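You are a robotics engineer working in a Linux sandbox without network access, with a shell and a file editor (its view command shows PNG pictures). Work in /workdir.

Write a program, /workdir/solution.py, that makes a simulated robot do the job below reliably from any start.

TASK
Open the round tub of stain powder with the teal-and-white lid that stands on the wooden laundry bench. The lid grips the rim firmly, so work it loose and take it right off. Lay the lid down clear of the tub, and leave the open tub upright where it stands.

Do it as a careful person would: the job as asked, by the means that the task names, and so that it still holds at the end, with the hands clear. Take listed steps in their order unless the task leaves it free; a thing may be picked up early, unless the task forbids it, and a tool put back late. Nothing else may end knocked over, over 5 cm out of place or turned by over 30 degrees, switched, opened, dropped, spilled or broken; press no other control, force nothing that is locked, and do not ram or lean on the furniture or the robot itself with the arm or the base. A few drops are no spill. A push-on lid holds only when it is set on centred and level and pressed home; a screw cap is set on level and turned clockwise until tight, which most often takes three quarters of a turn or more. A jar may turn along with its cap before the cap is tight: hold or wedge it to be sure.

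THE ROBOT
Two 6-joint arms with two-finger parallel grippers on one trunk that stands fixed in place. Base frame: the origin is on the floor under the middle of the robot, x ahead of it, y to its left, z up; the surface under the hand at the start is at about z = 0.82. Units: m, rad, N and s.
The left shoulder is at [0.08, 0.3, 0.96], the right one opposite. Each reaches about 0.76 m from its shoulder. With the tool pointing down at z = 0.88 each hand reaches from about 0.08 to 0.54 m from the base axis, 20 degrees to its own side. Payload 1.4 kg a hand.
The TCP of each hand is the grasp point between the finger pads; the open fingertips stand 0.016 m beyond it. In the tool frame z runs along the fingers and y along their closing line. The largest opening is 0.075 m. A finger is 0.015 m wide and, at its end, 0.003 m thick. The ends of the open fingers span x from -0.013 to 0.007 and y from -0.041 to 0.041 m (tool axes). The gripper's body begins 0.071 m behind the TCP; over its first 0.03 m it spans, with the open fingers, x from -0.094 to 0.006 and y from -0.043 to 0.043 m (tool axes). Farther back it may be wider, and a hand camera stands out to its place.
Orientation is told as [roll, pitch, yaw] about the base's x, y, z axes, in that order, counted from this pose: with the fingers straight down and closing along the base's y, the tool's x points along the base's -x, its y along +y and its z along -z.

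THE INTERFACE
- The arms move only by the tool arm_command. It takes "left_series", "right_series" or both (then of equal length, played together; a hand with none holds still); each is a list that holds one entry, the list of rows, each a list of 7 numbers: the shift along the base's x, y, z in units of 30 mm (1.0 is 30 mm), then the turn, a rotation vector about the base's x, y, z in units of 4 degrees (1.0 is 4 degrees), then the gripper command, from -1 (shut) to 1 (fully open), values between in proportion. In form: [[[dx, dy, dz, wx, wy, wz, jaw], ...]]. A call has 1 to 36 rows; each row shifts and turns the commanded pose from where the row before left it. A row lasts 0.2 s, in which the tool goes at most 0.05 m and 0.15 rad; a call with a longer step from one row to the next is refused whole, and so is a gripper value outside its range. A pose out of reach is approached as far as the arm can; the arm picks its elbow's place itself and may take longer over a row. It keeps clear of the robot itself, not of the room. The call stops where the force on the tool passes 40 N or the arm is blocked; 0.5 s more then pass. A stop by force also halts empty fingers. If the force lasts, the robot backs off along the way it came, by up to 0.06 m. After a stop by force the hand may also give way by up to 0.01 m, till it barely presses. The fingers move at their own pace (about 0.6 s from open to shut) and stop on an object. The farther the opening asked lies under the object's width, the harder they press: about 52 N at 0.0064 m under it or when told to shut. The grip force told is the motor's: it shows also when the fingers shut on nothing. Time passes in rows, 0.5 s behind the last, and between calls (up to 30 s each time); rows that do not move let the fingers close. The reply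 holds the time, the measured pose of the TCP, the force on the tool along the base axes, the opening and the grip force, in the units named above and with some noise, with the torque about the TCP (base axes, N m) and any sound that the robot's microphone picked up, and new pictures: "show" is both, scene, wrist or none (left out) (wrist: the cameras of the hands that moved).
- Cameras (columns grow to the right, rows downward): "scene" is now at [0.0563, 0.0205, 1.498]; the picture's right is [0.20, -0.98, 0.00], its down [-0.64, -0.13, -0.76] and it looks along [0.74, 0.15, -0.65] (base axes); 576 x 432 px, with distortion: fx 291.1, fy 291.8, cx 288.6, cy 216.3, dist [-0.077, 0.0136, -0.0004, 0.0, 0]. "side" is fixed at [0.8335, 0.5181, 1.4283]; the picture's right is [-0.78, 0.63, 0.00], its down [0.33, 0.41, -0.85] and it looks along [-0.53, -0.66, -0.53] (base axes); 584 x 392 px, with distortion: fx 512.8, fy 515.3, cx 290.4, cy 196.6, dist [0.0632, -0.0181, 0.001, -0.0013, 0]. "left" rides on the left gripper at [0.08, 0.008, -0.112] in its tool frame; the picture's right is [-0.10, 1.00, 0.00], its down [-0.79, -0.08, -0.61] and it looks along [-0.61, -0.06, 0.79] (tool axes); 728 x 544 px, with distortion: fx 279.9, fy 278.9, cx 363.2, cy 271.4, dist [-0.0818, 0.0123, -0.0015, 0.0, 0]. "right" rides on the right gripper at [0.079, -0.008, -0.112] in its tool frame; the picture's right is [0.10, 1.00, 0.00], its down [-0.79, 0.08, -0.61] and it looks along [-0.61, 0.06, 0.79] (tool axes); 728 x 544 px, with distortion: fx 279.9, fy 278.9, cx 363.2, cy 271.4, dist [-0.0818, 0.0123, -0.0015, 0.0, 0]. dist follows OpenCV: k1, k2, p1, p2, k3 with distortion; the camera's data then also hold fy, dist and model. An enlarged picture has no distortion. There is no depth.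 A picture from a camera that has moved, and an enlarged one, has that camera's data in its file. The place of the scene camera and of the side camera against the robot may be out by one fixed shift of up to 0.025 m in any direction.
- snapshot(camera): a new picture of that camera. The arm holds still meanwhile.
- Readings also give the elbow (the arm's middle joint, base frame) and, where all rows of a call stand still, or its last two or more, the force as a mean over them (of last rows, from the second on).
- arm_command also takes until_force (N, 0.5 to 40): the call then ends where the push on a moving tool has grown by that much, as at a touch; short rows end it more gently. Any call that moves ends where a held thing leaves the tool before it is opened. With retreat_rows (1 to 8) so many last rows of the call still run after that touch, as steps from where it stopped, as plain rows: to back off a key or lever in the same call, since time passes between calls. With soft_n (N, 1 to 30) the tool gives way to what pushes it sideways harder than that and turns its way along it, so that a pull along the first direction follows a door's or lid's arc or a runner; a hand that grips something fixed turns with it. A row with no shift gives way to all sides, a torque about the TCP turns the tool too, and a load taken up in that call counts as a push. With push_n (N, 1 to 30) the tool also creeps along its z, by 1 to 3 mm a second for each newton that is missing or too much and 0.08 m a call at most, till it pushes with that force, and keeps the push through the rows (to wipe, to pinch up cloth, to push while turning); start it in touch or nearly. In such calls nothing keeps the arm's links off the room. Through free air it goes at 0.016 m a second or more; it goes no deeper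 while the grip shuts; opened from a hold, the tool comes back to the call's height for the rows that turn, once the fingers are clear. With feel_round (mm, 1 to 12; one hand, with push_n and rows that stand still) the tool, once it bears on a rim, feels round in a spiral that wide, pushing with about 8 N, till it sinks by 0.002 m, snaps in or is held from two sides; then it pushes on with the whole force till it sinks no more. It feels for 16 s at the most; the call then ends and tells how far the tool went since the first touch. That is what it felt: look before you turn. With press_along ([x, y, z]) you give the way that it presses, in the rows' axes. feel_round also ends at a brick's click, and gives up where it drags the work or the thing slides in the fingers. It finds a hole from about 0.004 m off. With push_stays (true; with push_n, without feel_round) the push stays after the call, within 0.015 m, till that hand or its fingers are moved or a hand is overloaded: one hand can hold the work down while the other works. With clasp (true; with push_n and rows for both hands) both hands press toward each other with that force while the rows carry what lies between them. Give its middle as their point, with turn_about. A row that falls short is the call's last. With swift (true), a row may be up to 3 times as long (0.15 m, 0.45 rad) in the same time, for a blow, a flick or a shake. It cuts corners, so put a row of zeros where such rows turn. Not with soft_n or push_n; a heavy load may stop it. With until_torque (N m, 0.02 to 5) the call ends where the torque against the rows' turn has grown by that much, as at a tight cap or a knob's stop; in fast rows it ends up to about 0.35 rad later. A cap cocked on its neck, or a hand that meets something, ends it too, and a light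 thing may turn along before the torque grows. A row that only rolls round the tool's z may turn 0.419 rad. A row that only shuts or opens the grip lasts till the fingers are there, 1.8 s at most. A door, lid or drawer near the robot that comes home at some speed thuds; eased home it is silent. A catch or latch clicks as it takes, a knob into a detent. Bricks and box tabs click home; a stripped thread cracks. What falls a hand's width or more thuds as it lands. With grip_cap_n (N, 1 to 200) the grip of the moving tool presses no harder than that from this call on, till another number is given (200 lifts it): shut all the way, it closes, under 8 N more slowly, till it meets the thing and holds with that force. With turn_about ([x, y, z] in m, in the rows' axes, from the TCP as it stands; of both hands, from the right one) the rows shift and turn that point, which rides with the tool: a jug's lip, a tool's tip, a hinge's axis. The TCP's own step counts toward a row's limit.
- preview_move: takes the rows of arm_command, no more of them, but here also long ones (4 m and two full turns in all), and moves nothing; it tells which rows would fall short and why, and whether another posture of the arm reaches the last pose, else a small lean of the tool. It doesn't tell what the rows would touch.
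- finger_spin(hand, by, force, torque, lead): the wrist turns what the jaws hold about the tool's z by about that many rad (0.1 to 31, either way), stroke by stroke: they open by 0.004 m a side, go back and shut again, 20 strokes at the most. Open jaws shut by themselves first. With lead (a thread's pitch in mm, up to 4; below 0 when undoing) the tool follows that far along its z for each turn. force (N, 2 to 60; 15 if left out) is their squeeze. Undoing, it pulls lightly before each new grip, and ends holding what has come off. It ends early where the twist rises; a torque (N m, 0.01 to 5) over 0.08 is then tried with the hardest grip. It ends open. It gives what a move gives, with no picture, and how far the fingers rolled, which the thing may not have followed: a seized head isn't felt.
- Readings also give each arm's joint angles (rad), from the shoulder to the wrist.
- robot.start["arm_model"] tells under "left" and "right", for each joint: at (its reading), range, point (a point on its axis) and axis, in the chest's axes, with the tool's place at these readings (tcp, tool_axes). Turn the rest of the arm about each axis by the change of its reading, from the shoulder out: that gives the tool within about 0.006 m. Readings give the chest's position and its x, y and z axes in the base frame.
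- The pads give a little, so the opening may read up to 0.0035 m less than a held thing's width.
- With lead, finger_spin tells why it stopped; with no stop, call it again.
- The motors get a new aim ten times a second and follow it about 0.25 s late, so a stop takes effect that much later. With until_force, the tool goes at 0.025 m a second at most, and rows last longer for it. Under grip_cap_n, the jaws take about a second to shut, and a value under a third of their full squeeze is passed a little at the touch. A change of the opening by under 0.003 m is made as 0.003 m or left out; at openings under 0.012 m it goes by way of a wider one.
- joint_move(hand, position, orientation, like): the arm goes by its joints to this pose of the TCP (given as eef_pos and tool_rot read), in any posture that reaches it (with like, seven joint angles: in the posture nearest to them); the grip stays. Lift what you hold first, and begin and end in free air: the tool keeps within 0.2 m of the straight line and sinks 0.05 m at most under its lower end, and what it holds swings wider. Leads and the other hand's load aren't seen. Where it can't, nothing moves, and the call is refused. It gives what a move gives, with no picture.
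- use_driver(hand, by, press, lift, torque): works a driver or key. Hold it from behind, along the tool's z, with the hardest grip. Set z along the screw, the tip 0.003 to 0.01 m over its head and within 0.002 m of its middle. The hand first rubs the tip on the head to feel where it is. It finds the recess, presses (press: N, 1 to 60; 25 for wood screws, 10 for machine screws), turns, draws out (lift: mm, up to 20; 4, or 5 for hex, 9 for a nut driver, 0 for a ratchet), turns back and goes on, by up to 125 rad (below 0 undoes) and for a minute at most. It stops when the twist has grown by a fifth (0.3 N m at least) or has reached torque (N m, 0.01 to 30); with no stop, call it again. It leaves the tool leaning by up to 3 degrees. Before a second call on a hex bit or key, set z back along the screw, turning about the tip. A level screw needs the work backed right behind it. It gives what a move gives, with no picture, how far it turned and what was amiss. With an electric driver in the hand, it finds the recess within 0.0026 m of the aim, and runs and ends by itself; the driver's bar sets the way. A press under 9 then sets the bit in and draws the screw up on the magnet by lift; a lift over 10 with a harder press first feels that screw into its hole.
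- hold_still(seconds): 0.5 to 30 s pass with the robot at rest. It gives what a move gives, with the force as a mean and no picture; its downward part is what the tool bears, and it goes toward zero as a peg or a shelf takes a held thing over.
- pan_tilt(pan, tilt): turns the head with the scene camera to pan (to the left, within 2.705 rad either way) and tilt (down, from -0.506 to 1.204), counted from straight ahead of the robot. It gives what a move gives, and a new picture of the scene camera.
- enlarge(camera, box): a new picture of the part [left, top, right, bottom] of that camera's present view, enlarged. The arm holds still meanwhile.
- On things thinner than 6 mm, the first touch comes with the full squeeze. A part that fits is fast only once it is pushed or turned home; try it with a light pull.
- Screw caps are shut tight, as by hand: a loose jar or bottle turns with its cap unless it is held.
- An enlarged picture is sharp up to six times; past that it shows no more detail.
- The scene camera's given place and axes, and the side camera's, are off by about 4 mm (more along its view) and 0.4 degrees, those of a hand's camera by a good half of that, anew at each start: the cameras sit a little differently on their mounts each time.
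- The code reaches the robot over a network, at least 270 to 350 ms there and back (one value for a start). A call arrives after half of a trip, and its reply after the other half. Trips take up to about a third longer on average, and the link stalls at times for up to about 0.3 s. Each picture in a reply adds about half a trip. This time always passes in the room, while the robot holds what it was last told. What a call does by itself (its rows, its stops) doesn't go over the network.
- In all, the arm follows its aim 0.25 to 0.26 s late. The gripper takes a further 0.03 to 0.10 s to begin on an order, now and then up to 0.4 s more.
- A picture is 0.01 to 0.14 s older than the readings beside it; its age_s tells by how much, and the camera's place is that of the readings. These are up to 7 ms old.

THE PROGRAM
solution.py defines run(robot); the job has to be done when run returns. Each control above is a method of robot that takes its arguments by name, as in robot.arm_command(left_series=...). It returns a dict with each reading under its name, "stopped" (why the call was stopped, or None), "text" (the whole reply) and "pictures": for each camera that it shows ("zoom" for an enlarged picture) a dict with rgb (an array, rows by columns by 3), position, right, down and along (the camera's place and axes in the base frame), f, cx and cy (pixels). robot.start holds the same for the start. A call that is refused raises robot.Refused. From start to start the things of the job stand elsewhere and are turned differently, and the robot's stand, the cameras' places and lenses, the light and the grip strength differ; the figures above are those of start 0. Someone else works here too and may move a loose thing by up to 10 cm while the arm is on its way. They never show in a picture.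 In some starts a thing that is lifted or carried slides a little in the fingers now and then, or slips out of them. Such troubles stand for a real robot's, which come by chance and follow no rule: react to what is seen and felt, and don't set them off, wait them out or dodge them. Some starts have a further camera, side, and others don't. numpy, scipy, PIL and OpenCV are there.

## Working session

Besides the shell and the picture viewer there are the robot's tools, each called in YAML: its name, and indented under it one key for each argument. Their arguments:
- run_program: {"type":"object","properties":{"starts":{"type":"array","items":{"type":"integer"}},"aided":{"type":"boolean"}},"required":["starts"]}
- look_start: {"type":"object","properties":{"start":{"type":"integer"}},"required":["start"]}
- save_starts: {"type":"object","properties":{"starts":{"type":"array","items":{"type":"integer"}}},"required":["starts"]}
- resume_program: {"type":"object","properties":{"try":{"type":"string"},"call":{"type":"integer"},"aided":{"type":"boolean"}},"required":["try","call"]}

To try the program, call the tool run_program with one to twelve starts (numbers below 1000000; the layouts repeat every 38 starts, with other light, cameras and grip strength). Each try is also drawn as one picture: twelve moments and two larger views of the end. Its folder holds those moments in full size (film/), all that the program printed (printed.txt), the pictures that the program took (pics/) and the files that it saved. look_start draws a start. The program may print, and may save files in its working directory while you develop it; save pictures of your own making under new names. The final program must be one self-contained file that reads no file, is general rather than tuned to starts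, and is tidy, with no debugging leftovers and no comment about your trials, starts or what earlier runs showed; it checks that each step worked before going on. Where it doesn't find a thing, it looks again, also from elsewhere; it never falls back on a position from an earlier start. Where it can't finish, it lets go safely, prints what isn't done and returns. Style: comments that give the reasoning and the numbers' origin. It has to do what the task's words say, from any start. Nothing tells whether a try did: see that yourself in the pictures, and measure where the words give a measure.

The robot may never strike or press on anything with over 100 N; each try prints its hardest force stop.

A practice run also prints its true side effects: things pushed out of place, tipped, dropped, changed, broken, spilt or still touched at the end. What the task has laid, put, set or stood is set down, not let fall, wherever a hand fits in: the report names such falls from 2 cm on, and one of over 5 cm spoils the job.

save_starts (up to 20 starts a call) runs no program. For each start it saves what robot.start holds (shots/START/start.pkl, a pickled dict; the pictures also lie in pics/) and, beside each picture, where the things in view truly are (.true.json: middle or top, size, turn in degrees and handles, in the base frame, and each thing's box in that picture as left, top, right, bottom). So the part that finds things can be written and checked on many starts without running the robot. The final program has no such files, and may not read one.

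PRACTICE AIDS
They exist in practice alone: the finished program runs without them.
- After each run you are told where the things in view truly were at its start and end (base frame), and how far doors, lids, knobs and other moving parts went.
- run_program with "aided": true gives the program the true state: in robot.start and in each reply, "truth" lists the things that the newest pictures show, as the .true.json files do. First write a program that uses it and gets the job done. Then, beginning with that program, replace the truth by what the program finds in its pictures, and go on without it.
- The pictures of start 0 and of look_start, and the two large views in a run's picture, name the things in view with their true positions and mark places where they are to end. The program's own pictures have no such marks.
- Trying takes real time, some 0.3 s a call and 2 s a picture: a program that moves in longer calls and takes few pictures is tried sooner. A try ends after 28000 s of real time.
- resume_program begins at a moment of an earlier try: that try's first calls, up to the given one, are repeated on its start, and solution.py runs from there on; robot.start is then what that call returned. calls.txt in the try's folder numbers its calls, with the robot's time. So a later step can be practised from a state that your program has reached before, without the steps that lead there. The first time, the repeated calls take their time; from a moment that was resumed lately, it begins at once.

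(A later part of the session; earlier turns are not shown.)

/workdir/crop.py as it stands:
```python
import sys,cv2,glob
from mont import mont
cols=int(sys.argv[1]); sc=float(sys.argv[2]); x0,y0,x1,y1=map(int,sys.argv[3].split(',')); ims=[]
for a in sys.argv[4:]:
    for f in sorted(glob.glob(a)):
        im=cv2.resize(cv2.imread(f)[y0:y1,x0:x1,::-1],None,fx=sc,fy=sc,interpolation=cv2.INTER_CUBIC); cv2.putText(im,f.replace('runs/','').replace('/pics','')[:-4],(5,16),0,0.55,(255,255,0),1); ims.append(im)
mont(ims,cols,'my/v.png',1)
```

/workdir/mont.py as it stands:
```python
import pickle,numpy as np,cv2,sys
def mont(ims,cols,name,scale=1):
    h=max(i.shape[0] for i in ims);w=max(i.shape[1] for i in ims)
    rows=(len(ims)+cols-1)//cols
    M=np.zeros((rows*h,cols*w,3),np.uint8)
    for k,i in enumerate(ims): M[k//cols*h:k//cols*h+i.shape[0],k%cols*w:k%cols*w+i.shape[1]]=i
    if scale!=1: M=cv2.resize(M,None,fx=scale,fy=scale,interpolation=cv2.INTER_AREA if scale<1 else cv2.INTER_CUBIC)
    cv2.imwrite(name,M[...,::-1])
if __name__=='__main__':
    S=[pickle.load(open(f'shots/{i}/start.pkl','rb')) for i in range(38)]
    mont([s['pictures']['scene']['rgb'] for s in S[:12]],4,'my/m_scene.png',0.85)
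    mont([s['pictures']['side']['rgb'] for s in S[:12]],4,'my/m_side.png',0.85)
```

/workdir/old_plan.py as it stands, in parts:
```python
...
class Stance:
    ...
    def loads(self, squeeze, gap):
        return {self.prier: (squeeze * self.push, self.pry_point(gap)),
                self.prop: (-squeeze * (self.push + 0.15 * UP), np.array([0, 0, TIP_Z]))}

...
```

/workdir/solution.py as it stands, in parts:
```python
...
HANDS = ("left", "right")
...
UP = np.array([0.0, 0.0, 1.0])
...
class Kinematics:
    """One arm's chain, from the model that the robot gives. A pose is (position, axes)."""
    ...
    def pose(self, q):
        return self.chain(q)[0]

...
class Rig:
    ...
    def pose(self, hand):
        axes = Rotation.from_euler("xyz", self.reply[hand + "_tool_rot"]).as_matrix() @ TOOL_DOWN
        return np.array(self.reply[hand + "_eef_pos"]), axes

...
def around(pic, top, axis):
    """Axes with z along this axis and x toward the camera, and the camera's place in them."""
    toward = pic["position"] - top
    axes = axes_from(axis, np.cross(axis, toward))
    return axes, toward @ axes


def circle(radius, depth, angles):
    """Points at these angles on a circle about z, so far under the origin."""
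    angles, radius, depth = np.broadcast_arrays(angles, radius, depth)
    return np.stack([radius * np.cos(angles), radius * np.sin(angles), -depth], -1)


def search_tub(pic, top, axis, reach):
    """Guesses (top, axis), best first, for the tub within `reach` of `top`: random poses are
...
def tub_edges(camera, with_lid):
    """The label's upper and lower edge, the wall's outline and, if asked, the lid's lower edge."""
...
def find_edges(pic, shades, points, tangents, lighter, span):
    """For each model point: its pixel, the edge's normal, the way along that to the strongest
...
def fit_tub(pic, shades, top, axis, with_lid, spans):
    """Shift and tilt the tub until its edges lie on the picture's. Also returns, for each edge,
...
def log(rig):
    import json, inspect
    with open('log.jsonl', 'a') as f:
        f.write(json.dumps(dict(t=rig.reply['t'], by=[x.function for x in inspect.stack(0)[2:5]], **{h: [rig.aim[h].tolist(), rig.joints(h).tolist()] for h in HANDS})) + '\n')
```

run_program:
  starts: [0,28,3,11]
  aided: true

```text
start 0: the program crashed; ended at 67 s after 45 calls; force stops 0; side effects: stain tub is still touched; picture: runs/024_start0/film.png
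truly, at the start (base frame, m): stain powder tub middle [0.527, 0.076, 0.883], turned -170.0 degrees; lid middle [0.527, 0.076, 0.944], turned -170.0 degrees; rack light button middle [0.691, -0.372, 0.836], slid to -0.0 (shut 0.0, open 0.002); rack down button middle [0.716, -0.37, 0.836], slid to -0.0 (shut 0.0, open 0.002); drying rack remote middle [0.732, -0.377, 0.827], turned -85.0 degrees; plastic hanger middle [0.762, 0.438, 0.823], turned -89.0 degrees; rack stop button middle [0.741, -0.368, 0.836], slid to -0.0 (shut 0.0, open 0.002); fan swing button middle [0.718, -0.453, 0.836], slid to -0.0 (shut 0.0, open 0.002); fan remote middle [0.733, -0.462, 0.827], turned -94.0 degrees; rack up button middle [0.766, -0.366, 0.836], slid to -0.0 (shut 0.0, open 0.002); fan speed button middle [0.743, -0.455, 0.836], slid to -0.0 (shut 0.0, open 0.002); sponge middle [0.674, -0.562, 0.836]
truly, at the end (base frame, m): stain powder tub middle [0.542, 0.097, 0.883], turned -169.0 degrees; lid middle [0.542, 0.097, 0.945], turned -168.0 degrees; hand towel middle [0.859, 0.062, 0.823], its own corners [[0.648, 0.211, 0.824], [0.658, -0.09, 0.823], [1.061, -0.08, 0.824], [1.05, 0.221, 0.824]], 100% lying open; plastic hanger middle [0.762, 0.438, 0.823], turned -89.0 degrees
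truly, parts that move: rack light button slides from 0 (shut) to 2 (open) mm: -0 at the start, -0 to -0 on the way, -0 at the end; rack down button slides from 0 (shut) to 2 (open) mm: -0 at the start, -0 to -0 on the way, -0 at the end; rack stop button slides from 0 (shut) to 2 (open) mm: -0 at the start, -0 to -0 on the way, -0 at the end; fan swing button slides from 0 (shut) to 2 (open) mm: -0 at the start, -0 to -0 on the way, -0 at the end; rack up button slides from 0 (shut) to 2 (open) mm: -0 at the start, -0 to -0 on the way, -0 at the end; fan speed button slides from 0 (shut) to 2 (open) mm: -0 at the start, -0 to -0 on the way, -0 at the end
start t2 tub [0.527, 0.076, 0.883] y-170 t0 lid [0.527, 0.076, 0.944] y-170 t0 
high t7  
standoff t10  
[0.546 0.07  0.949] right push 90 dip -6 skew 24 cost 3.1 (array([ 0.  , -0.18,  0.  ]), 40, 30)
35mm t18 tub [0.542, 0.096, 0.883] y-166 t0 lid [0.542, 0.096, 0.944] y-166 t0 
near t23 r e4 ez4 dq0.01 gap0.0  
touch t26 r e4 ez2 dq0.01 gap0.0  
   z-touch [np.float64(-2.5), np.float64(0.3)]
N16 t30 r e47 ez-6 dq0.09 gap0.0 l e61 ez2 dq0.13 gap0.075 tub [0.542, 0.097, 0.883] y-166 t0 lid [0.542, 0.097, 0.944] y-166 t0 
   depth 27.1 lean 5.7
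opened0.016 tilt0 t37 r e47 ez-9 dq0.09 gap0.0169 tub [0.542, 0.097, 0.883] y-166 t0 lid [0.542, 0.097, 0.946] y-166 t1 heard: pop
shut t38 r e46 ez-3 dq0.09 gap0.0 tub [0.542, 0.094, 0.886] y-167 t4 lid [0.541, 0.099, 0.948] y-167 t4 
eased t42 r e2 ez-1 dq0.01 gap0.0 tub [0.541, 0.097, 0.883] y-169 t0 lid [0.542, 0.097, 0.945] y-168 t0 
back t44 r e4 ez3 dq0.02 gap0.0  
near t51 r e6 ez-5 dq0.01 gap0.0455  
touch t56 r e5 ez-2 dq0.02 gap0.0456  
   z-touch [np.float64(3.0), np.float64(0.8)]
in t58 r e10 ez2 dq0.02 gap0.0456 tub [0.542, 0.097, 0.883] y-169 t0 lid [0.542, 0.097, 0.945] y-168 t0 
   depth 26.0 lean -1.3
pinch t61 r e11 ez-1 dq0.02 gap0.0084 tub [0.542, 0.097, 0.883] y-169 t0 lid [0.542, 0.097, 0.948] y-169 t3 
lift t64 r e10 ez-10 dq0.02 gap0.0083 tub [0.542, 0.097, 0.883] y-169 t0 lid [0.544, 0.098, 0.963] y-169 t12 
   apart 0.04174908469888488
Traceback (most recent call last):
  File "solution.py", line 771, in run
    job.lay()
    ~~~~~~~^^
  File "solution.py", line 739, in lay
    rig.shift({hand: 0.015 * UP})
    ~~~~~~~~~^^^^^^^^^^^^^^^^^^^^
  File "solution.py", line 208, in shift
    self.move(aims, step=step)
    ~~~~~~~~~^^^^^^^^^^^^^^^^^
  File "solution.py", line 166, in move
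    raise Stopped(self.reply["stopped"])
<run_path>.Stopped: stopped in row 2 (right hand): the held thing left the tool; the commanded pose is now the measured one

start 28: the program crashed; ended at 40 s after 28 calls; force stops 0; side effects: stain tub is still touched; picture: runs/024_start28/film.png
truly, at the start (base frame, m): stain powder tub middle [0.456, -0.005, 0.883], turned 105.0 degrees; lid middle [0.456, -0.005, 0.944], turned 105.0 degrees; plastic hanger middle [0.799, 0.392, 0.823], turned -91.0 degrees; drying rack remote middle [0.755, -0.423, 0.827], turned -87.0 degrees; rack up button middle [0.788, -0.413, 0.836], slid to -0.0 (shut 0.0, open 0.002); fan remote middle [0.754, -0.508, 0.827], turned -96.0 degrees; sponge middle [0.693, -0.608, 0.836]; fan remote power button middle [0.788, -0.503, 0.836], slid to -0.0 (shut 0.0, open 0.002)
truly, at the end (base frame, m): stain powder tub middle [0.456, -0.016, 0.889], turned 106.0 degrees; lid middle [0.456, -0.026, 0.95], turned 106.0 degrees
truly, parts that move: rack up button slides from 0 (shut) to 2 (open) mm: -0 at the start, -0 to -0 on the way, -0 at the end; fan remote power button slides from 0 (shut) to 2 (open) mm: -0 at the start, -0 to -0 on the way, -0 at the end
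start t2 tub [0.456, -0.005, 0.883] y105 t0 lid [0.456, -0.005, 0.944] y105 t0 
high t7  
standoff t10  
[0.464 0.002 0.949] left push 85 dip 0 skew 16 cost 8.5 (array([0.012, 0.18 , 0.   ]), 40, 30)
35mm t17  
near t26 l e5 ez-5 dq0.02 gap0.0  
touch t29 l e3 ez-2 dq0.00 gap0.0  
   z-touch [np.float64(3.2), np.float64(0.5)]
N16 t32 l e28 ez-0 dq0.07 gap0.0 r e46 ez-0 dq0.10 gap0.0752 tub [0.456, -0.006, 0.883] y106 t0 lid [0.456, -0.006, 0.944] y106 t0 
   depth 20.0 lean 0.2
   depth 18.9 lean 2.4
Traceback (most recent call last):
  File "solution.py", line 768, in run
    job.pry()
    ~~~~~~~^^
  File "solution.py", line 671, in pry
    depth, lean = self.gauge()
                  ~~~~~~~~~~^^
  File "solution.py", line 653, in gauge
    self.sight([hand], 0.015)
    ~~~~~~~~~~^^^^^^^^^^^^^^^
  File "solution.py", line 587, in sight
    raise Trouble(f"the {hand} camera does not see the tub where it was")
<run_path>.Trouble: the left camera does not see the tub where it was

start 3: the program crashed; ended at 41 s after 27 calls; force stops 0; side effects: stain tub is still touched; picture: runs/024_start3/film.png
truly, at the start (base frame, m): stain powder tub middle [0.556, -0.006, 0.883], turned -131.0 degrees; lid middle [0.556, -0.006, 0.944], turned -131.0 degrees; rack light button middle [0.756, -0.352, 0.836], slid to -0.0 (shut 0.0, open 0.002); rack down button middle [0.781, -0.349, 0.836], slid to -0.0 (shut 0.0, open 0.002); plastic hanger middle [0.793, 0.461, 0.823], turned -87.0 degrees; drying rack remote middle [0.797, -0.355, 0.827], turned -83.0 degrees; rack stop button middle [0.805, -0.346, 0.836], slid to -0.0 (shut 0.0, open 0.002); sponge middle [0.747, -0.542, 0.836]; fan remote middle [0.802, -0.439, 0.827], turned -92.0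 degrees
truly, at the end (base frame, m): stain powder tub middle [0.555, -0.007, 0.883], turned -132.0 degrees; lid middle [0.555, -0.006, 0.945], turned -131.0 degrees; rack light button middle [0.756, -0.352, 0.836], slid to -0.0 (shut 0.0, open 0.002); rack down button middle [0.781, -0.349, 0.836], slid to -0.0 (shut 0.0, open 0.002); hand towel middle [0.906, 0.089, 0.823], its own corners [[0.688, 0.229, 0.824], [0.711, -0.071, 0.823], [1.113, -0.045, 0.824], [1.09, 0.256, 0.824]], 100% lying open; rack stop button middle [0.805, -0.346, 0.836], slid to -0.0 (shut 0.0, open 0.002); drying rack remote middle [0.797, -0.355, 0.827], turned -83.0 degrees; sock middle [0.92, -0.231, 0.825], its own corners (two of the hem, then the upper outer ends) [[0.771, -0.108, 0.829], [0.858, -0.296, 0.822], [1.105, -0.306, 0.823], [1.101, -0.226, 0.825]], the middle of its top edge [0.871, -0.212, 0.822], 100% lying open
truly, parts that move: rack light button slides from 0 (shut) to 2 (open) mm: -0 at the start, -0 to -0 on the way, -0 at the end; rack down button slides from 0 (shut) to 2 (open) mm: -0 at the start, -0 to -0 on the way, -0 at the end; rack stop button slides from 0 (shut) to 2 (open) mm: -0 at the start, -0 to -0 on the way, -0 at the end
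start t2 tub [0.556, -0.006, 0.883] y-131 t0 lid [0.556, -0.006, 0.944] y-131 t0 
high t7  
standoff t10  
[ 0.572 -0.01   0.949] right push 80 dip -6 skew 24 cost 3.8 (array([ 0.  , -0.18,  0.  ]), 40, 30)
35mm t17  
near t22 r e6 ez5 dq0.02 gap0.0  
touch t26 r e4 ez4 dq0.01 gap0.0  
   z-touch [np.float64(-1.8), np.float64(-0.5)]
N16 t29 r e41 ez-4 dq0.08 gap0.0 l e74 ez1 dq0.13 gap0.075  
   depth 24.9 lean 5.9
opened0.012 tilt0 t35 r e40 ez-6 dq0.08 gap0.0132 tub [0.556, -0.006, 0.883] y-131 t0 lid [0.556, -0.006, 0.946] y-131 t1 heard: pop
shut t37 r e40 ez-3 dq0.08 gap0.0 tub [0.555, -0.008, 0.884] y-132 t2 lid [0.555, -0.006, 0.947] y-132 t2 
eased t41 r e1 ez0 dq0.01 gap0.0 tub [0.555, -0.007, 0.883] y-132 t0 lid [0.555, -0.006, 0.945] y-131 t0 
Traceback (most recent call last):
  File "solution.py", line 768, in run
    job.pry()
    ~~~~~~~^^
  File "solution.py", line 692, in pry
    self.go(stance.poses(0.03, 0.008), step=0.008)
    ~~~~~~~^^^^^^^^^^^^^^^^^^^^^^^^^^^^^^^^^^^^^^^
  File "solution.py", line 591, in go
    self.rig.go({hand: placed(pose, self.tubs[hand]) for hand, pose in poses.items()},
    ~~~~~~~~~~~^^^^^^^^^^^^^^^^^^^^^^^^^^^^^^^^^^^^^^^^^^^^^^^^^^^^^^^^^^^^^^^^^^^^^^^
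  File "solution.py", line 188, in go
    goals = {hand: self.solve(hand, pose) for hand, pose in poses.items()}
                   ~~~~~~~~~~^^^^^^^^^^^^
  File "solution.py", line 148, in solve
    raise Trouble(f"the {hand} arm cannot reach {np.round(pose[0], 3)}")
<run_path>.Trouble: the right arm cannot reach [ 0.539 -0.086  0.927]

start 11: the program ran to its end; ended at 107 s after 69 calls; force stops 0; side effects: none; picture: runs/024_start11/film.png
truly, at the start (base frame, m): stain powder tub middle [0.549, 0.14, 0.883], turned -160.0 degrees; lid middle [0.549, 0.14, 0.944], turned -160.0 degrees; rack light button middle [0.69, -0.395, 0.836], slid to -0.0 (shut 0.0, open 0.002); rack down button middle [0.714, -0.393, 0.836], slid to -0.0 (shut 0.0, open 0.002); plastic hanger middle [0.752, 0.416, 0.823], turned -89.0 degrees; drying rack remote middle [0.731, -0.399, 0.827], turned -85.0 degrees; rack stop button middle [0.739, -0.39, 0.836], slid to -0.0 (shut 0.0, open 0.002); fan swing button middle [0.717, -0.475, 0.836], slid to -0.0 (shut 0.0, open 0.002); rack up button middle [0.764, -0.388, 0.836], slid to -0.0 (shut 0.0, open 0.002); fan remote middle [0.733, -0.484, 0.827], turned -94.0 degrees; fan speed button middle [0.742, -0.477, 0.836], slid to -0.0 (shut 0.0, open 0.002); sponge middle [0.675, -0.585, 0.836]; fan remote power button middle [0.767, -0.478, 0.836], slid to -0.0 (shut 0.0, open 0.002)
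truly, at the end (base frame, m): stain powder tub middle [0.562, 0.144, 0.883], turned -150.0 degrees; lid middle [0.564, -0.024, 0.825], turned 166.0 degrees; plastic hanger middle [0.752, 0.416, 0.823], turned -89.0 degrees; rack light button middle [0.69, -0.395, 0.836], slid to -0.0 (shut 0.0, open 0.002); rack down button middle [0.714, -0.393, 0.836], slid to -0.0 (shut 0.0, open 0.002); rack stop button middle [0.739, -0.39, 0.836], slid to -0.0 (shut 0.0, open 0.002); drying rack remote middle [0.731, -0.399, 0.827], turned -85.0 degrees; rack up button middle [0.764, -0.388, 0.836], slid to -0.0 (shut 0.0, open 0.002); hand towel middle [0.853, 0.041, 0.823], its own corners [[0.64, 0.188, 0.824], [0.654, -0.113, 0.823], [1.057, -0.099, 0.824], [1.043, 0.202, 0.824]], 100% lying open
truly, parts that move: rack light button slides from 0 (shut) to 2 (open) mm: -0 at the start, -0 to -0 on the way, -0 at the end; rack down button slides from 0 (shut) to 2 (open) mm: -0 at the start, -0 to -0 on the way, -0 at the end; rack stop button slides from 0 (shut) to 2 (open) mm: -0 at the start, -0 to -0 on the way, -0 at the end; fan swing button slides from 0 (shut) to 2 (open) mm: -0 at the start, -0 to -0 on the way, -0 at the end; rack up button slides from 0 (shut) to 2 (open) mm: -0 at the start, -0 to -0 on the way, -0 at the end; fan speed button slides from 0 (shut) to 2 (open) mm: -0 at the start, -0 to -0 on the way, -0 at the end; fan remote power button slides from 0 (shut) to 2 (open) mm: -0 at the start, -0 to -0 on the way, -0 at the end
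start t2 tub [0.549, 0.14, 0.883] y-160 t0 lid [0.549, 0.14, 0.944] y-160 t0 
high t8  
standoff t11  
[0.55  0.148 0.949] right push 85 dip -6 skew 40 cost 8.2 (array([ 0.  , -0.18,  0.  ]), 40, 30)
35mm t20 tub [0.56, 0.142, 0.883] y-147 t0 lid [0.56, 0.142, 0.944] y-147 t0 
near t24 r e8 ez7 dq0.01 gap0.0  
touch t28 r e5 ez5 dq0.01 gap0.0 tub [0.561, 0.142, 0.883] y-147 t0 lid [0.561, 0.142, 0.944] y-147 t0 
   z-touch [np.float64(-2.5), np.float64(-2.5)]
N16 t32 r e42 ez-5 dq0.08 gap0.0 l e77 ez1 dq0.19 gap0.075 tub [0.56, 0.142, 0.883] y-148 t0 lid [0.56, 0.142, 0.944] y-148 t0 
   depth 26.4 lean 5.6
opened0.016 tilt0 t39 r e43 ez-7 dq0.08 gap0.0163 tub [0.561, 0.142, 0.883] y-149 t0 lid [0.561, 0.143, 0.946] y-149 t1 heard: pop
shut t41 r e43 ez-5 dq0.08 gap0.0 tub [0.56, 0.141, 0.883] y-149 t1 lid [0.561, 0.142, 0.946] y-149 t1 
eased t45 r e3 ez-3 dq0.02 gap0.0 tub [0.56, 0.141, 0.883] y-149 t0 lid [0.56, 0.142, 0.945] y-149 t0 
back t48 r e8 ez-8 dq0.02 gap0.0  
near t55 r e5 ez5 dq0.02 gap0.0464  
touch t59 r e8 ez5 dq0.01 gap0.0464 tub [0.561, 0.142, 0.883] y-149 t0 lid [0.561, 0.143, 0.945] y-149 t0 
   z-touch [np.float64(-0.1), np.float64(-1.5)]
in t61 r e13 ez-0 dq0.02 gap0.0464  
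   depth 29.9 lean -1.2
pinch t64 r e13 ez3 dq0.02 gap0.0083 tub [0.562, 0.145, 0.883] y-150 t0 lid [0.563, 0.145, 0.949] y-150 t4 
lift t67 r e14 ez-14 dq0.02 gap0.0083 tub [0.562, 0.144, 0.883] y-150 t0 lid [0.561, 0.149, 0.967] y-150 t4 
   apart 0.02094799349320023
over t73 r e5 ez-3 dq0.02 gap0.0083 tub [0.562, 0.144, 0.883] y-150 t0 lid [0.553, -0.029, 0.997] y162 t34 
free t78 r e6 ez5 dq0.01 gap0.0083 tub [0.562, 0.144, 0.883] y-150 t0 lid [0.548, -0.032, 0.879] y162 t34 
z0.9228/-0.6 z0.9150/-0.4 z0.9071/-0.3 z0.9047/5.3 z0.9013/9.9 z0.8981/14.7 edge t89 r e22 ez20 dq0.03 gap0.0083 tub [0.562, 0.144, 0.883] y-150 t0 lid [0.558, -0.029, 0.851] y163 t29 
open t91 r e23 ez22 dq0.03 gap0.0203 tub [0.562, 0.144, 0.883] y-150 t0 lid [0.558, -0.03, 0.849] y164 t26 
z0.8749/-4.5 z0.8661/-5.3 z0.8572/-6.2 z0.8544/-1.0 z0.8539/6.5 z0.8536/14.2 down t101 r e25 ez24 dq0.17 gap0.0202 tub [0.562, 0.144, 0.883] y-150 t0 lid [0.564, -0.024, 0.825] y166 t0 
end t106
```

```bash
cd /workdir && ls runs/024_start0/pics runs/024_start28/pics runs/024_start11/pics | grep png | tr '\n' ' '; ls runs/024_start0; python3 crop.py 4 1.6 215,90,515,330 runs/024_start0/pics/0[2-5]*_right.png runs/024_start28/pics/02*_left.png runs/024_start28/pics/03*_left.png
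```

```text
000_left.png 000_right.png 000_scene.png 000_side.png 001_scene.png 003_scene.png 005_scene.png 007_left.png 008_right.png 011_left.png 012_right.png 016_left.png 017_right.png 022_right.png 029_right.png 033_right.png 035_left.png 036_right.png 042_left.png 043_left.png 044_right.png 048_right.png 053_right.png 000_left.png 000_right.png 000_scene.png 000_side.png 001_scene.png 003_scene.png 005_scene.png 007_left.png 008_right.png 009_right.png 013_left.png 014_right.png 017_left.png 019_right.png 024_right.png 031_right.png 035_right.png 037_left.png 038_right.png 044_left.png 045_right.png 049_right.png 054_right.png 058_right.png 062_right.png 070_right.png 073_right.png 082_right.png 086_scene.png 000_left.png 000_right.png 000_scene.png 000_side.png 001_scene.png 003_scene.png 005_scene.png 007_left.png 008_right.png 011_left.png 012_right.png 019_left.png 020_right.png 025_left.png 028_left.png 030_left.png 031_left.png 032_left.png calls.txt
film
film.png
log.jsonl
pics
printed.txt
solution.py
```

View /workdir/my/v.png

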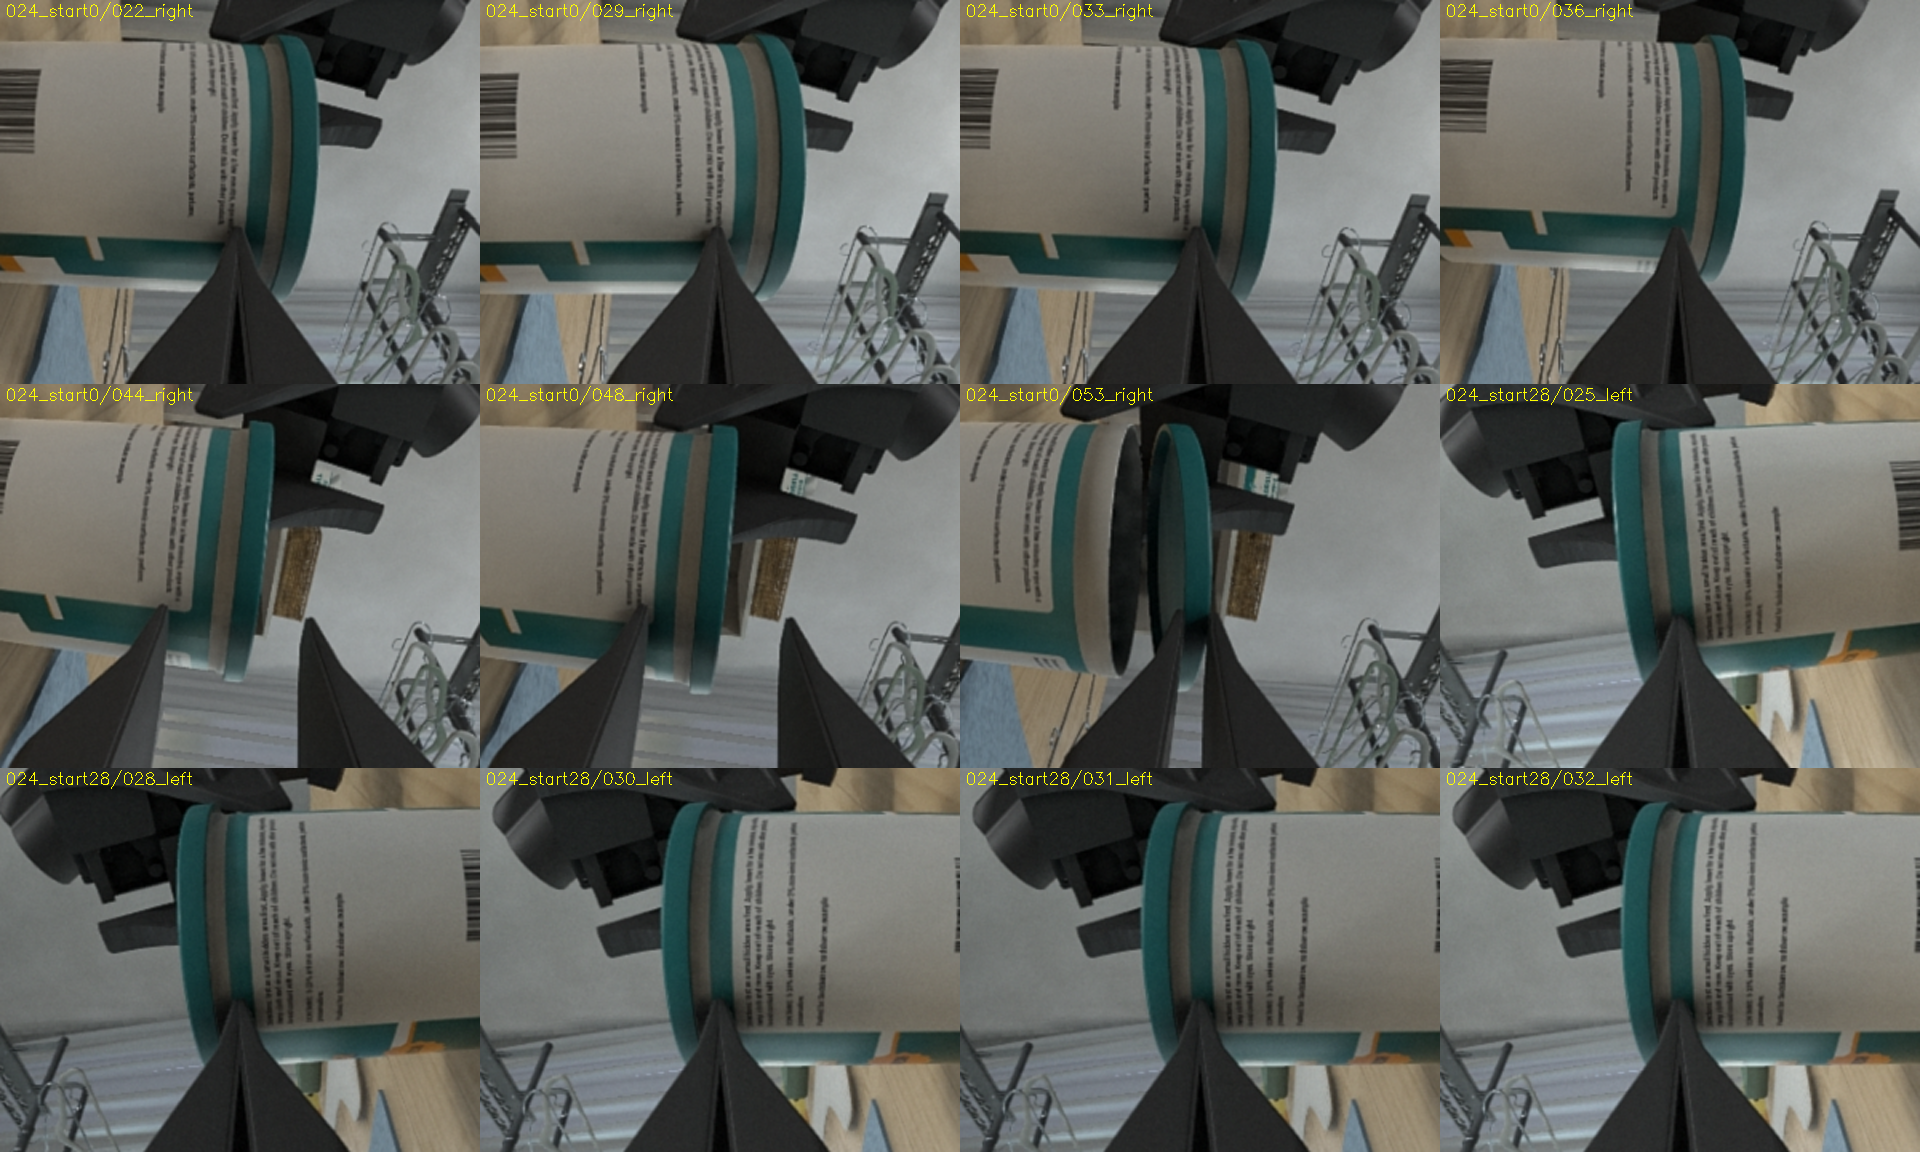

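```bash
cd /workdir && cat > tl2.py <<'E'
import json,sys,glob,cv2,pickle,numpy as np
import solution as S
from solution import *
from mont import mont
def load(f):
    d=json.load(open(f[:-4]+'.json')); d={k:(np.array(v) if isinstance(v,list) else v) for k,v in d.items()}
    d['rgb']=cv2.imread(f)[...,::-1].copy(); return d
def fit(pic,top,axis,reach,with_lid):
    shades = cv2.GaussianBlur(np.log(pic["rgb"].astype(np.float32) + 15), (0, 0), 0.8)
    fits = [fit_tub(pic, shades, *g, with_lid, (8, 6, 4, 3)) for g in search_tub(pic, top, axis, reach)]
    top, axis, _ = max(fits, key=lambda fit: sum(fit[2]))
    top,axis,sh=fit_tub(pic, shades, top, axis, with_lid, (4, 3, 3))
    axes,camera=around(pic,top,axis)
    arms,tan,li=(np.concatenate(p)@axes.T for p in zip(*tub_edges(camera,with_lid)))
    px,n,off,found=find_edges(pic,shades,top+arms,tan,li,3)
    im=cv2.resize(pic['rgb'],None,fx=2,fy=2)
    for p,o,f,l in zip(px,off,found,li):
        ok=f and abs(o)<(1.2 if l.any() else 2.2)
        cv2.circle(im,(int(p[0]*2+1),int(p[1]*2+1)),2,(0,255,0) if ok else (255,0,0),-1)
    lo=np.maximum(px.min(0)*2-60,0).astype(int); hi=(px.max(0)*2+60).astype(int)
    return top,axis,sh,im[lo[1]:hi[1],lo[0]:hi[0]]
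def logs(run): return [json.loads(l) for l in open(f'runs/{run}/log.jsonl')]
def kins(n):
    st=pickle.load(open(f'shots/{n}/start.pkl','rb')); return {h:Kinematics(st,h) for h in HANDS}
E
cat > t6.py <<'E'
from tl2 import *
top=np.array([.45,-.012,.954]);axis=UP;ims=[]
for f in ['025','028','030','031']:
    top,axis,sh,im=fit(load(f'runs/024_start28/pics/{f}_left.png'),top,axis,0.02,True); print(f,top.round(4),axis.round(3),np.round(sh,2)); ims.append(cv2.resize(im,(800,540)))
mont(ims,2,'my/v.png',1)
# path clearance
def finger_pts(gap):
    pts=[]
    for s in(-1,1):
        for z,t,x0,x1 in((0.016,0.003,-.004,.004),(0.0,0.009,-.013,.007),(-.03,0.02,-.015,.008),(-.07,0.03,-.02,.01)):
            for x in(x0,x1):
                for y in(gap/2,gap/2+t): pts.append((x,s*y,z))
    for x in(-.094,.006):
        for y in(-.043,.043): pts.append((x,y,-.071))
    pts+= [(0.1,y,-.1) for y in(-.03,.03)]
    return np.array(pts)
for run,n,c in(('024_start0',0,[.527,.076]),('024_start11',11,[.549,.14]),('024_start3',3,[.556,-.006])):
    K=kins(n);L=logs(run)
    for h in HANDS:
        a,b=np.array(L[2][h][0]),None
        i=3
        while L[i]['by'][0]=='approach': b=np.array(L[i][h][0]); i+=1
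        out=[]
        for s in np.linspace(0,1,11):
            p,R=K[h].pose(a+(b-a)*s); P=p+finger_pts(0.075 if h=='left' or s<.1 else 0.001)@R.T
            d=np.linalg.norm(P[:,:2]-c,axis=1)-.055; d[P[:,2]>.97]=1
            out.append(f'{d.min()*1e3:.0f}({d.argmin()})')
        print(run,h,a.round(2),b.round(2),*out)
E
python3 t6.py
```

```text
025 [ 0.4502 -0.0116  0.9537] [-0.036  0.004  0.999] [0.64 1.   0.86 0.68]
028 [ 0.4499 -0.0207  0.9579] [-0.041 -0.062  0.997] [0.72 1.   0.86 0.68]
030 [ 0.4464 -0.0227  0.9605] [-0.061 -0.141  0.988] [0.68 0.36 0.58 0.64]
031 [ 0.4464 -0.0219  0.9604] [-0.059 -0.141  0.988] [0.68 0.48 0.56 0.68]
024_start0 left [ 0.09  0.11  2.57 -0.76  0.9  -0.21] [ 0.03  0.33  2.16 -0.39  0.51 -0.48] 55(0) 52(0) 48(0) 44(0) 41(0) 37(16) 34(16) 30(16) 27(16) 24(16) 22(16)
024_start0 right [ 0.53  0.26  2.4  -0.82  1.33 -0.07] [ 0.23  1.17  1.37 -1.45  0.26  1.97] 62(16) 33(17) 10(17) -8(16) -19(3) -9(7) -9(7) -4(7) -9(3) 4(1) 19(1)
024_start11 left [-0.18  0.11  2.51 -0.61  0.65 -0.36] [-0.09  0.4   2.16 -0.43  0.56 -0.34] 78(0) 72(0) 66(0) 59(0) 53(0) 47(0) 41(0) 35(0) 29(0) 23(0) 17(16)
024_start11 right [ 0.58  0.43  2.13 -0.71  1.2  -0.1 ] [ 0.33  1.23  1.28 -1.33  0.45  1.92] 67(0) 42(1) 25(1) 11(1) 3(1) -2(1) -2(3) 1(3) 9(3) 18(1) 30(1)
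024_start3 left [ 0.33  0.25  2.4  -0.79  1.13 -0.13] [ 0.18  0.66  1.69 -0.15  0.49 -0.52] 59(0) 51(0) 44(0) 38(0) 33(0) 28(0) 24(0) 21(0) 18(0) 17(0) 16(0)
024_start3 right [ 0.27  0.23  2.43 -0.79  1.07 -0.15] [ 0.06  1.13  1.5  -1.49  0.25  1.95] 63(16) 39(17) 20(17) 7(17) -2(19) -7(19) -7(19) -3(3) 4(3) 13(3) 24(3)
```

View /workdir/my/v.png

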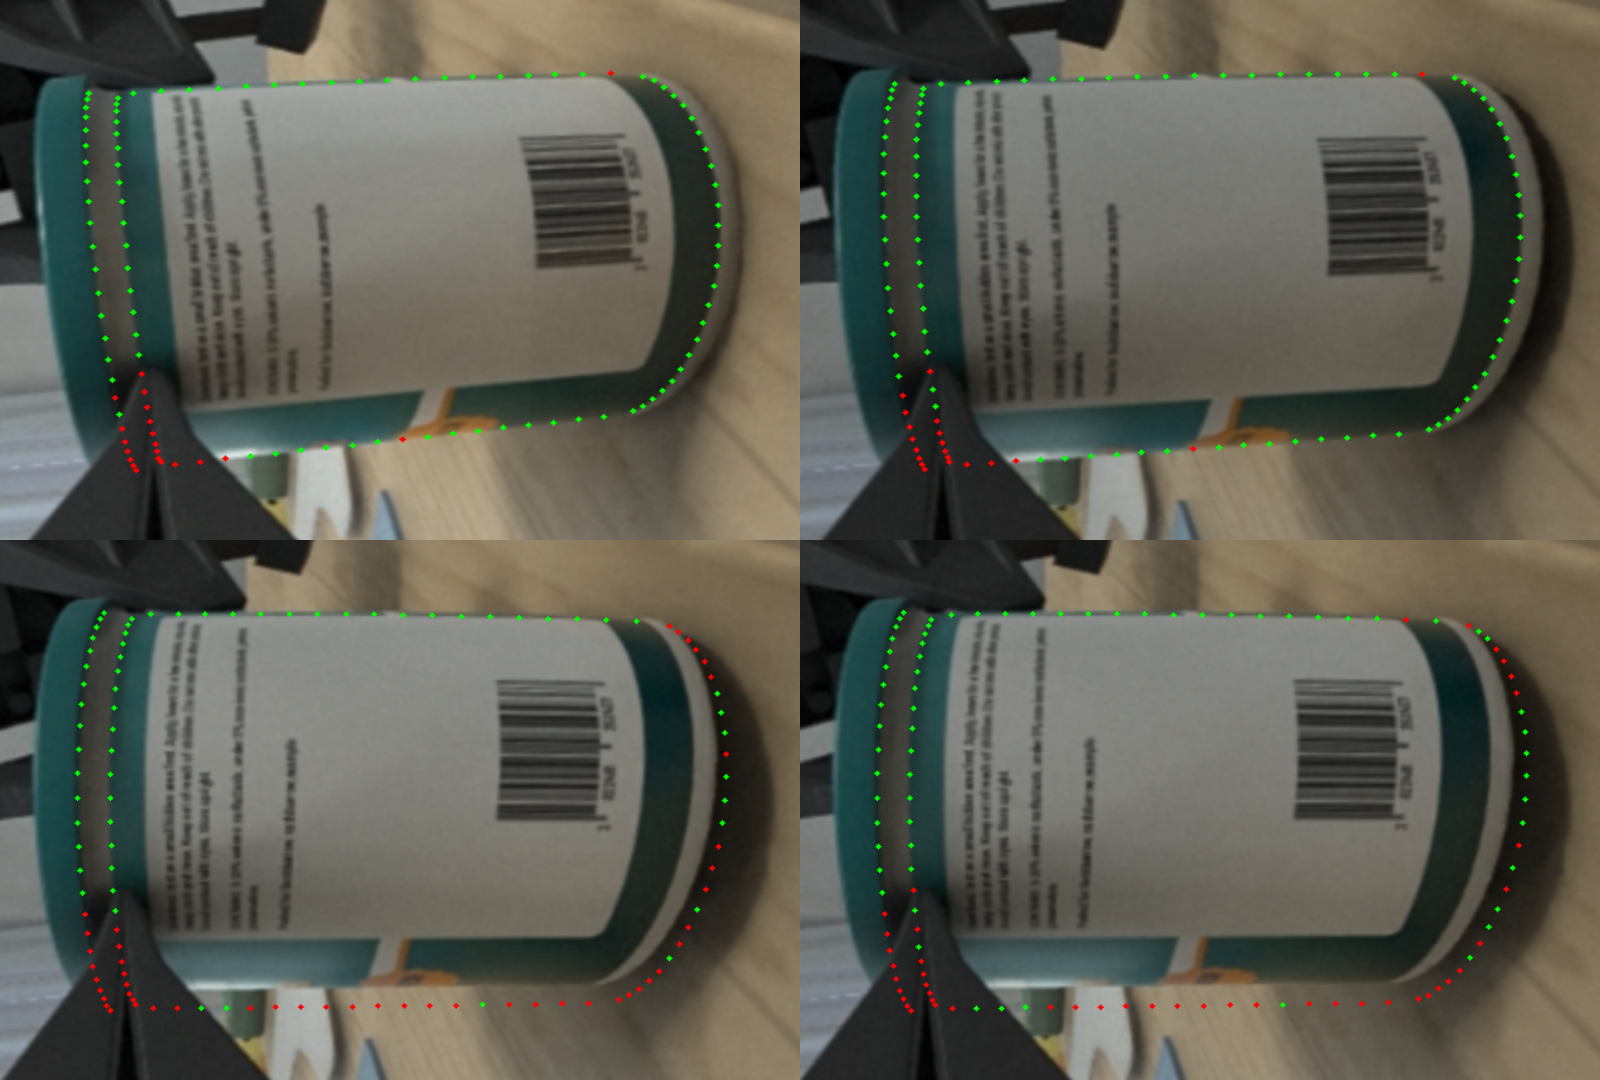

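```bash
cd /workdir && python3 - <<'E'
import cv2,glob,numpy as np
from mont import mont
ims=[]
for f in ['runs/024_start0/pics/007_left.png','runs/024_start0/pics/008_right.png','runs/024_start11/pics/054_right.png','runs/024_start11/pics/058_right.png','runs/024_start11/pics/070_right.png','runs/024_start11/pics/082_right.png']:
    ims.append(cv2.imread(f)[...,::-1].copy())
mont(ims,3,'my/v.png',0.9)
E
ls runs/024_start11/film
```

```text
00_0s.png
01_3s.png
02_13s.png
03_25s.png
04_38s.png
05_49s.png
06_61s.png
07_73s.png
08_84s.png
09_94s.png
10_106s.png
11_107s.png
```

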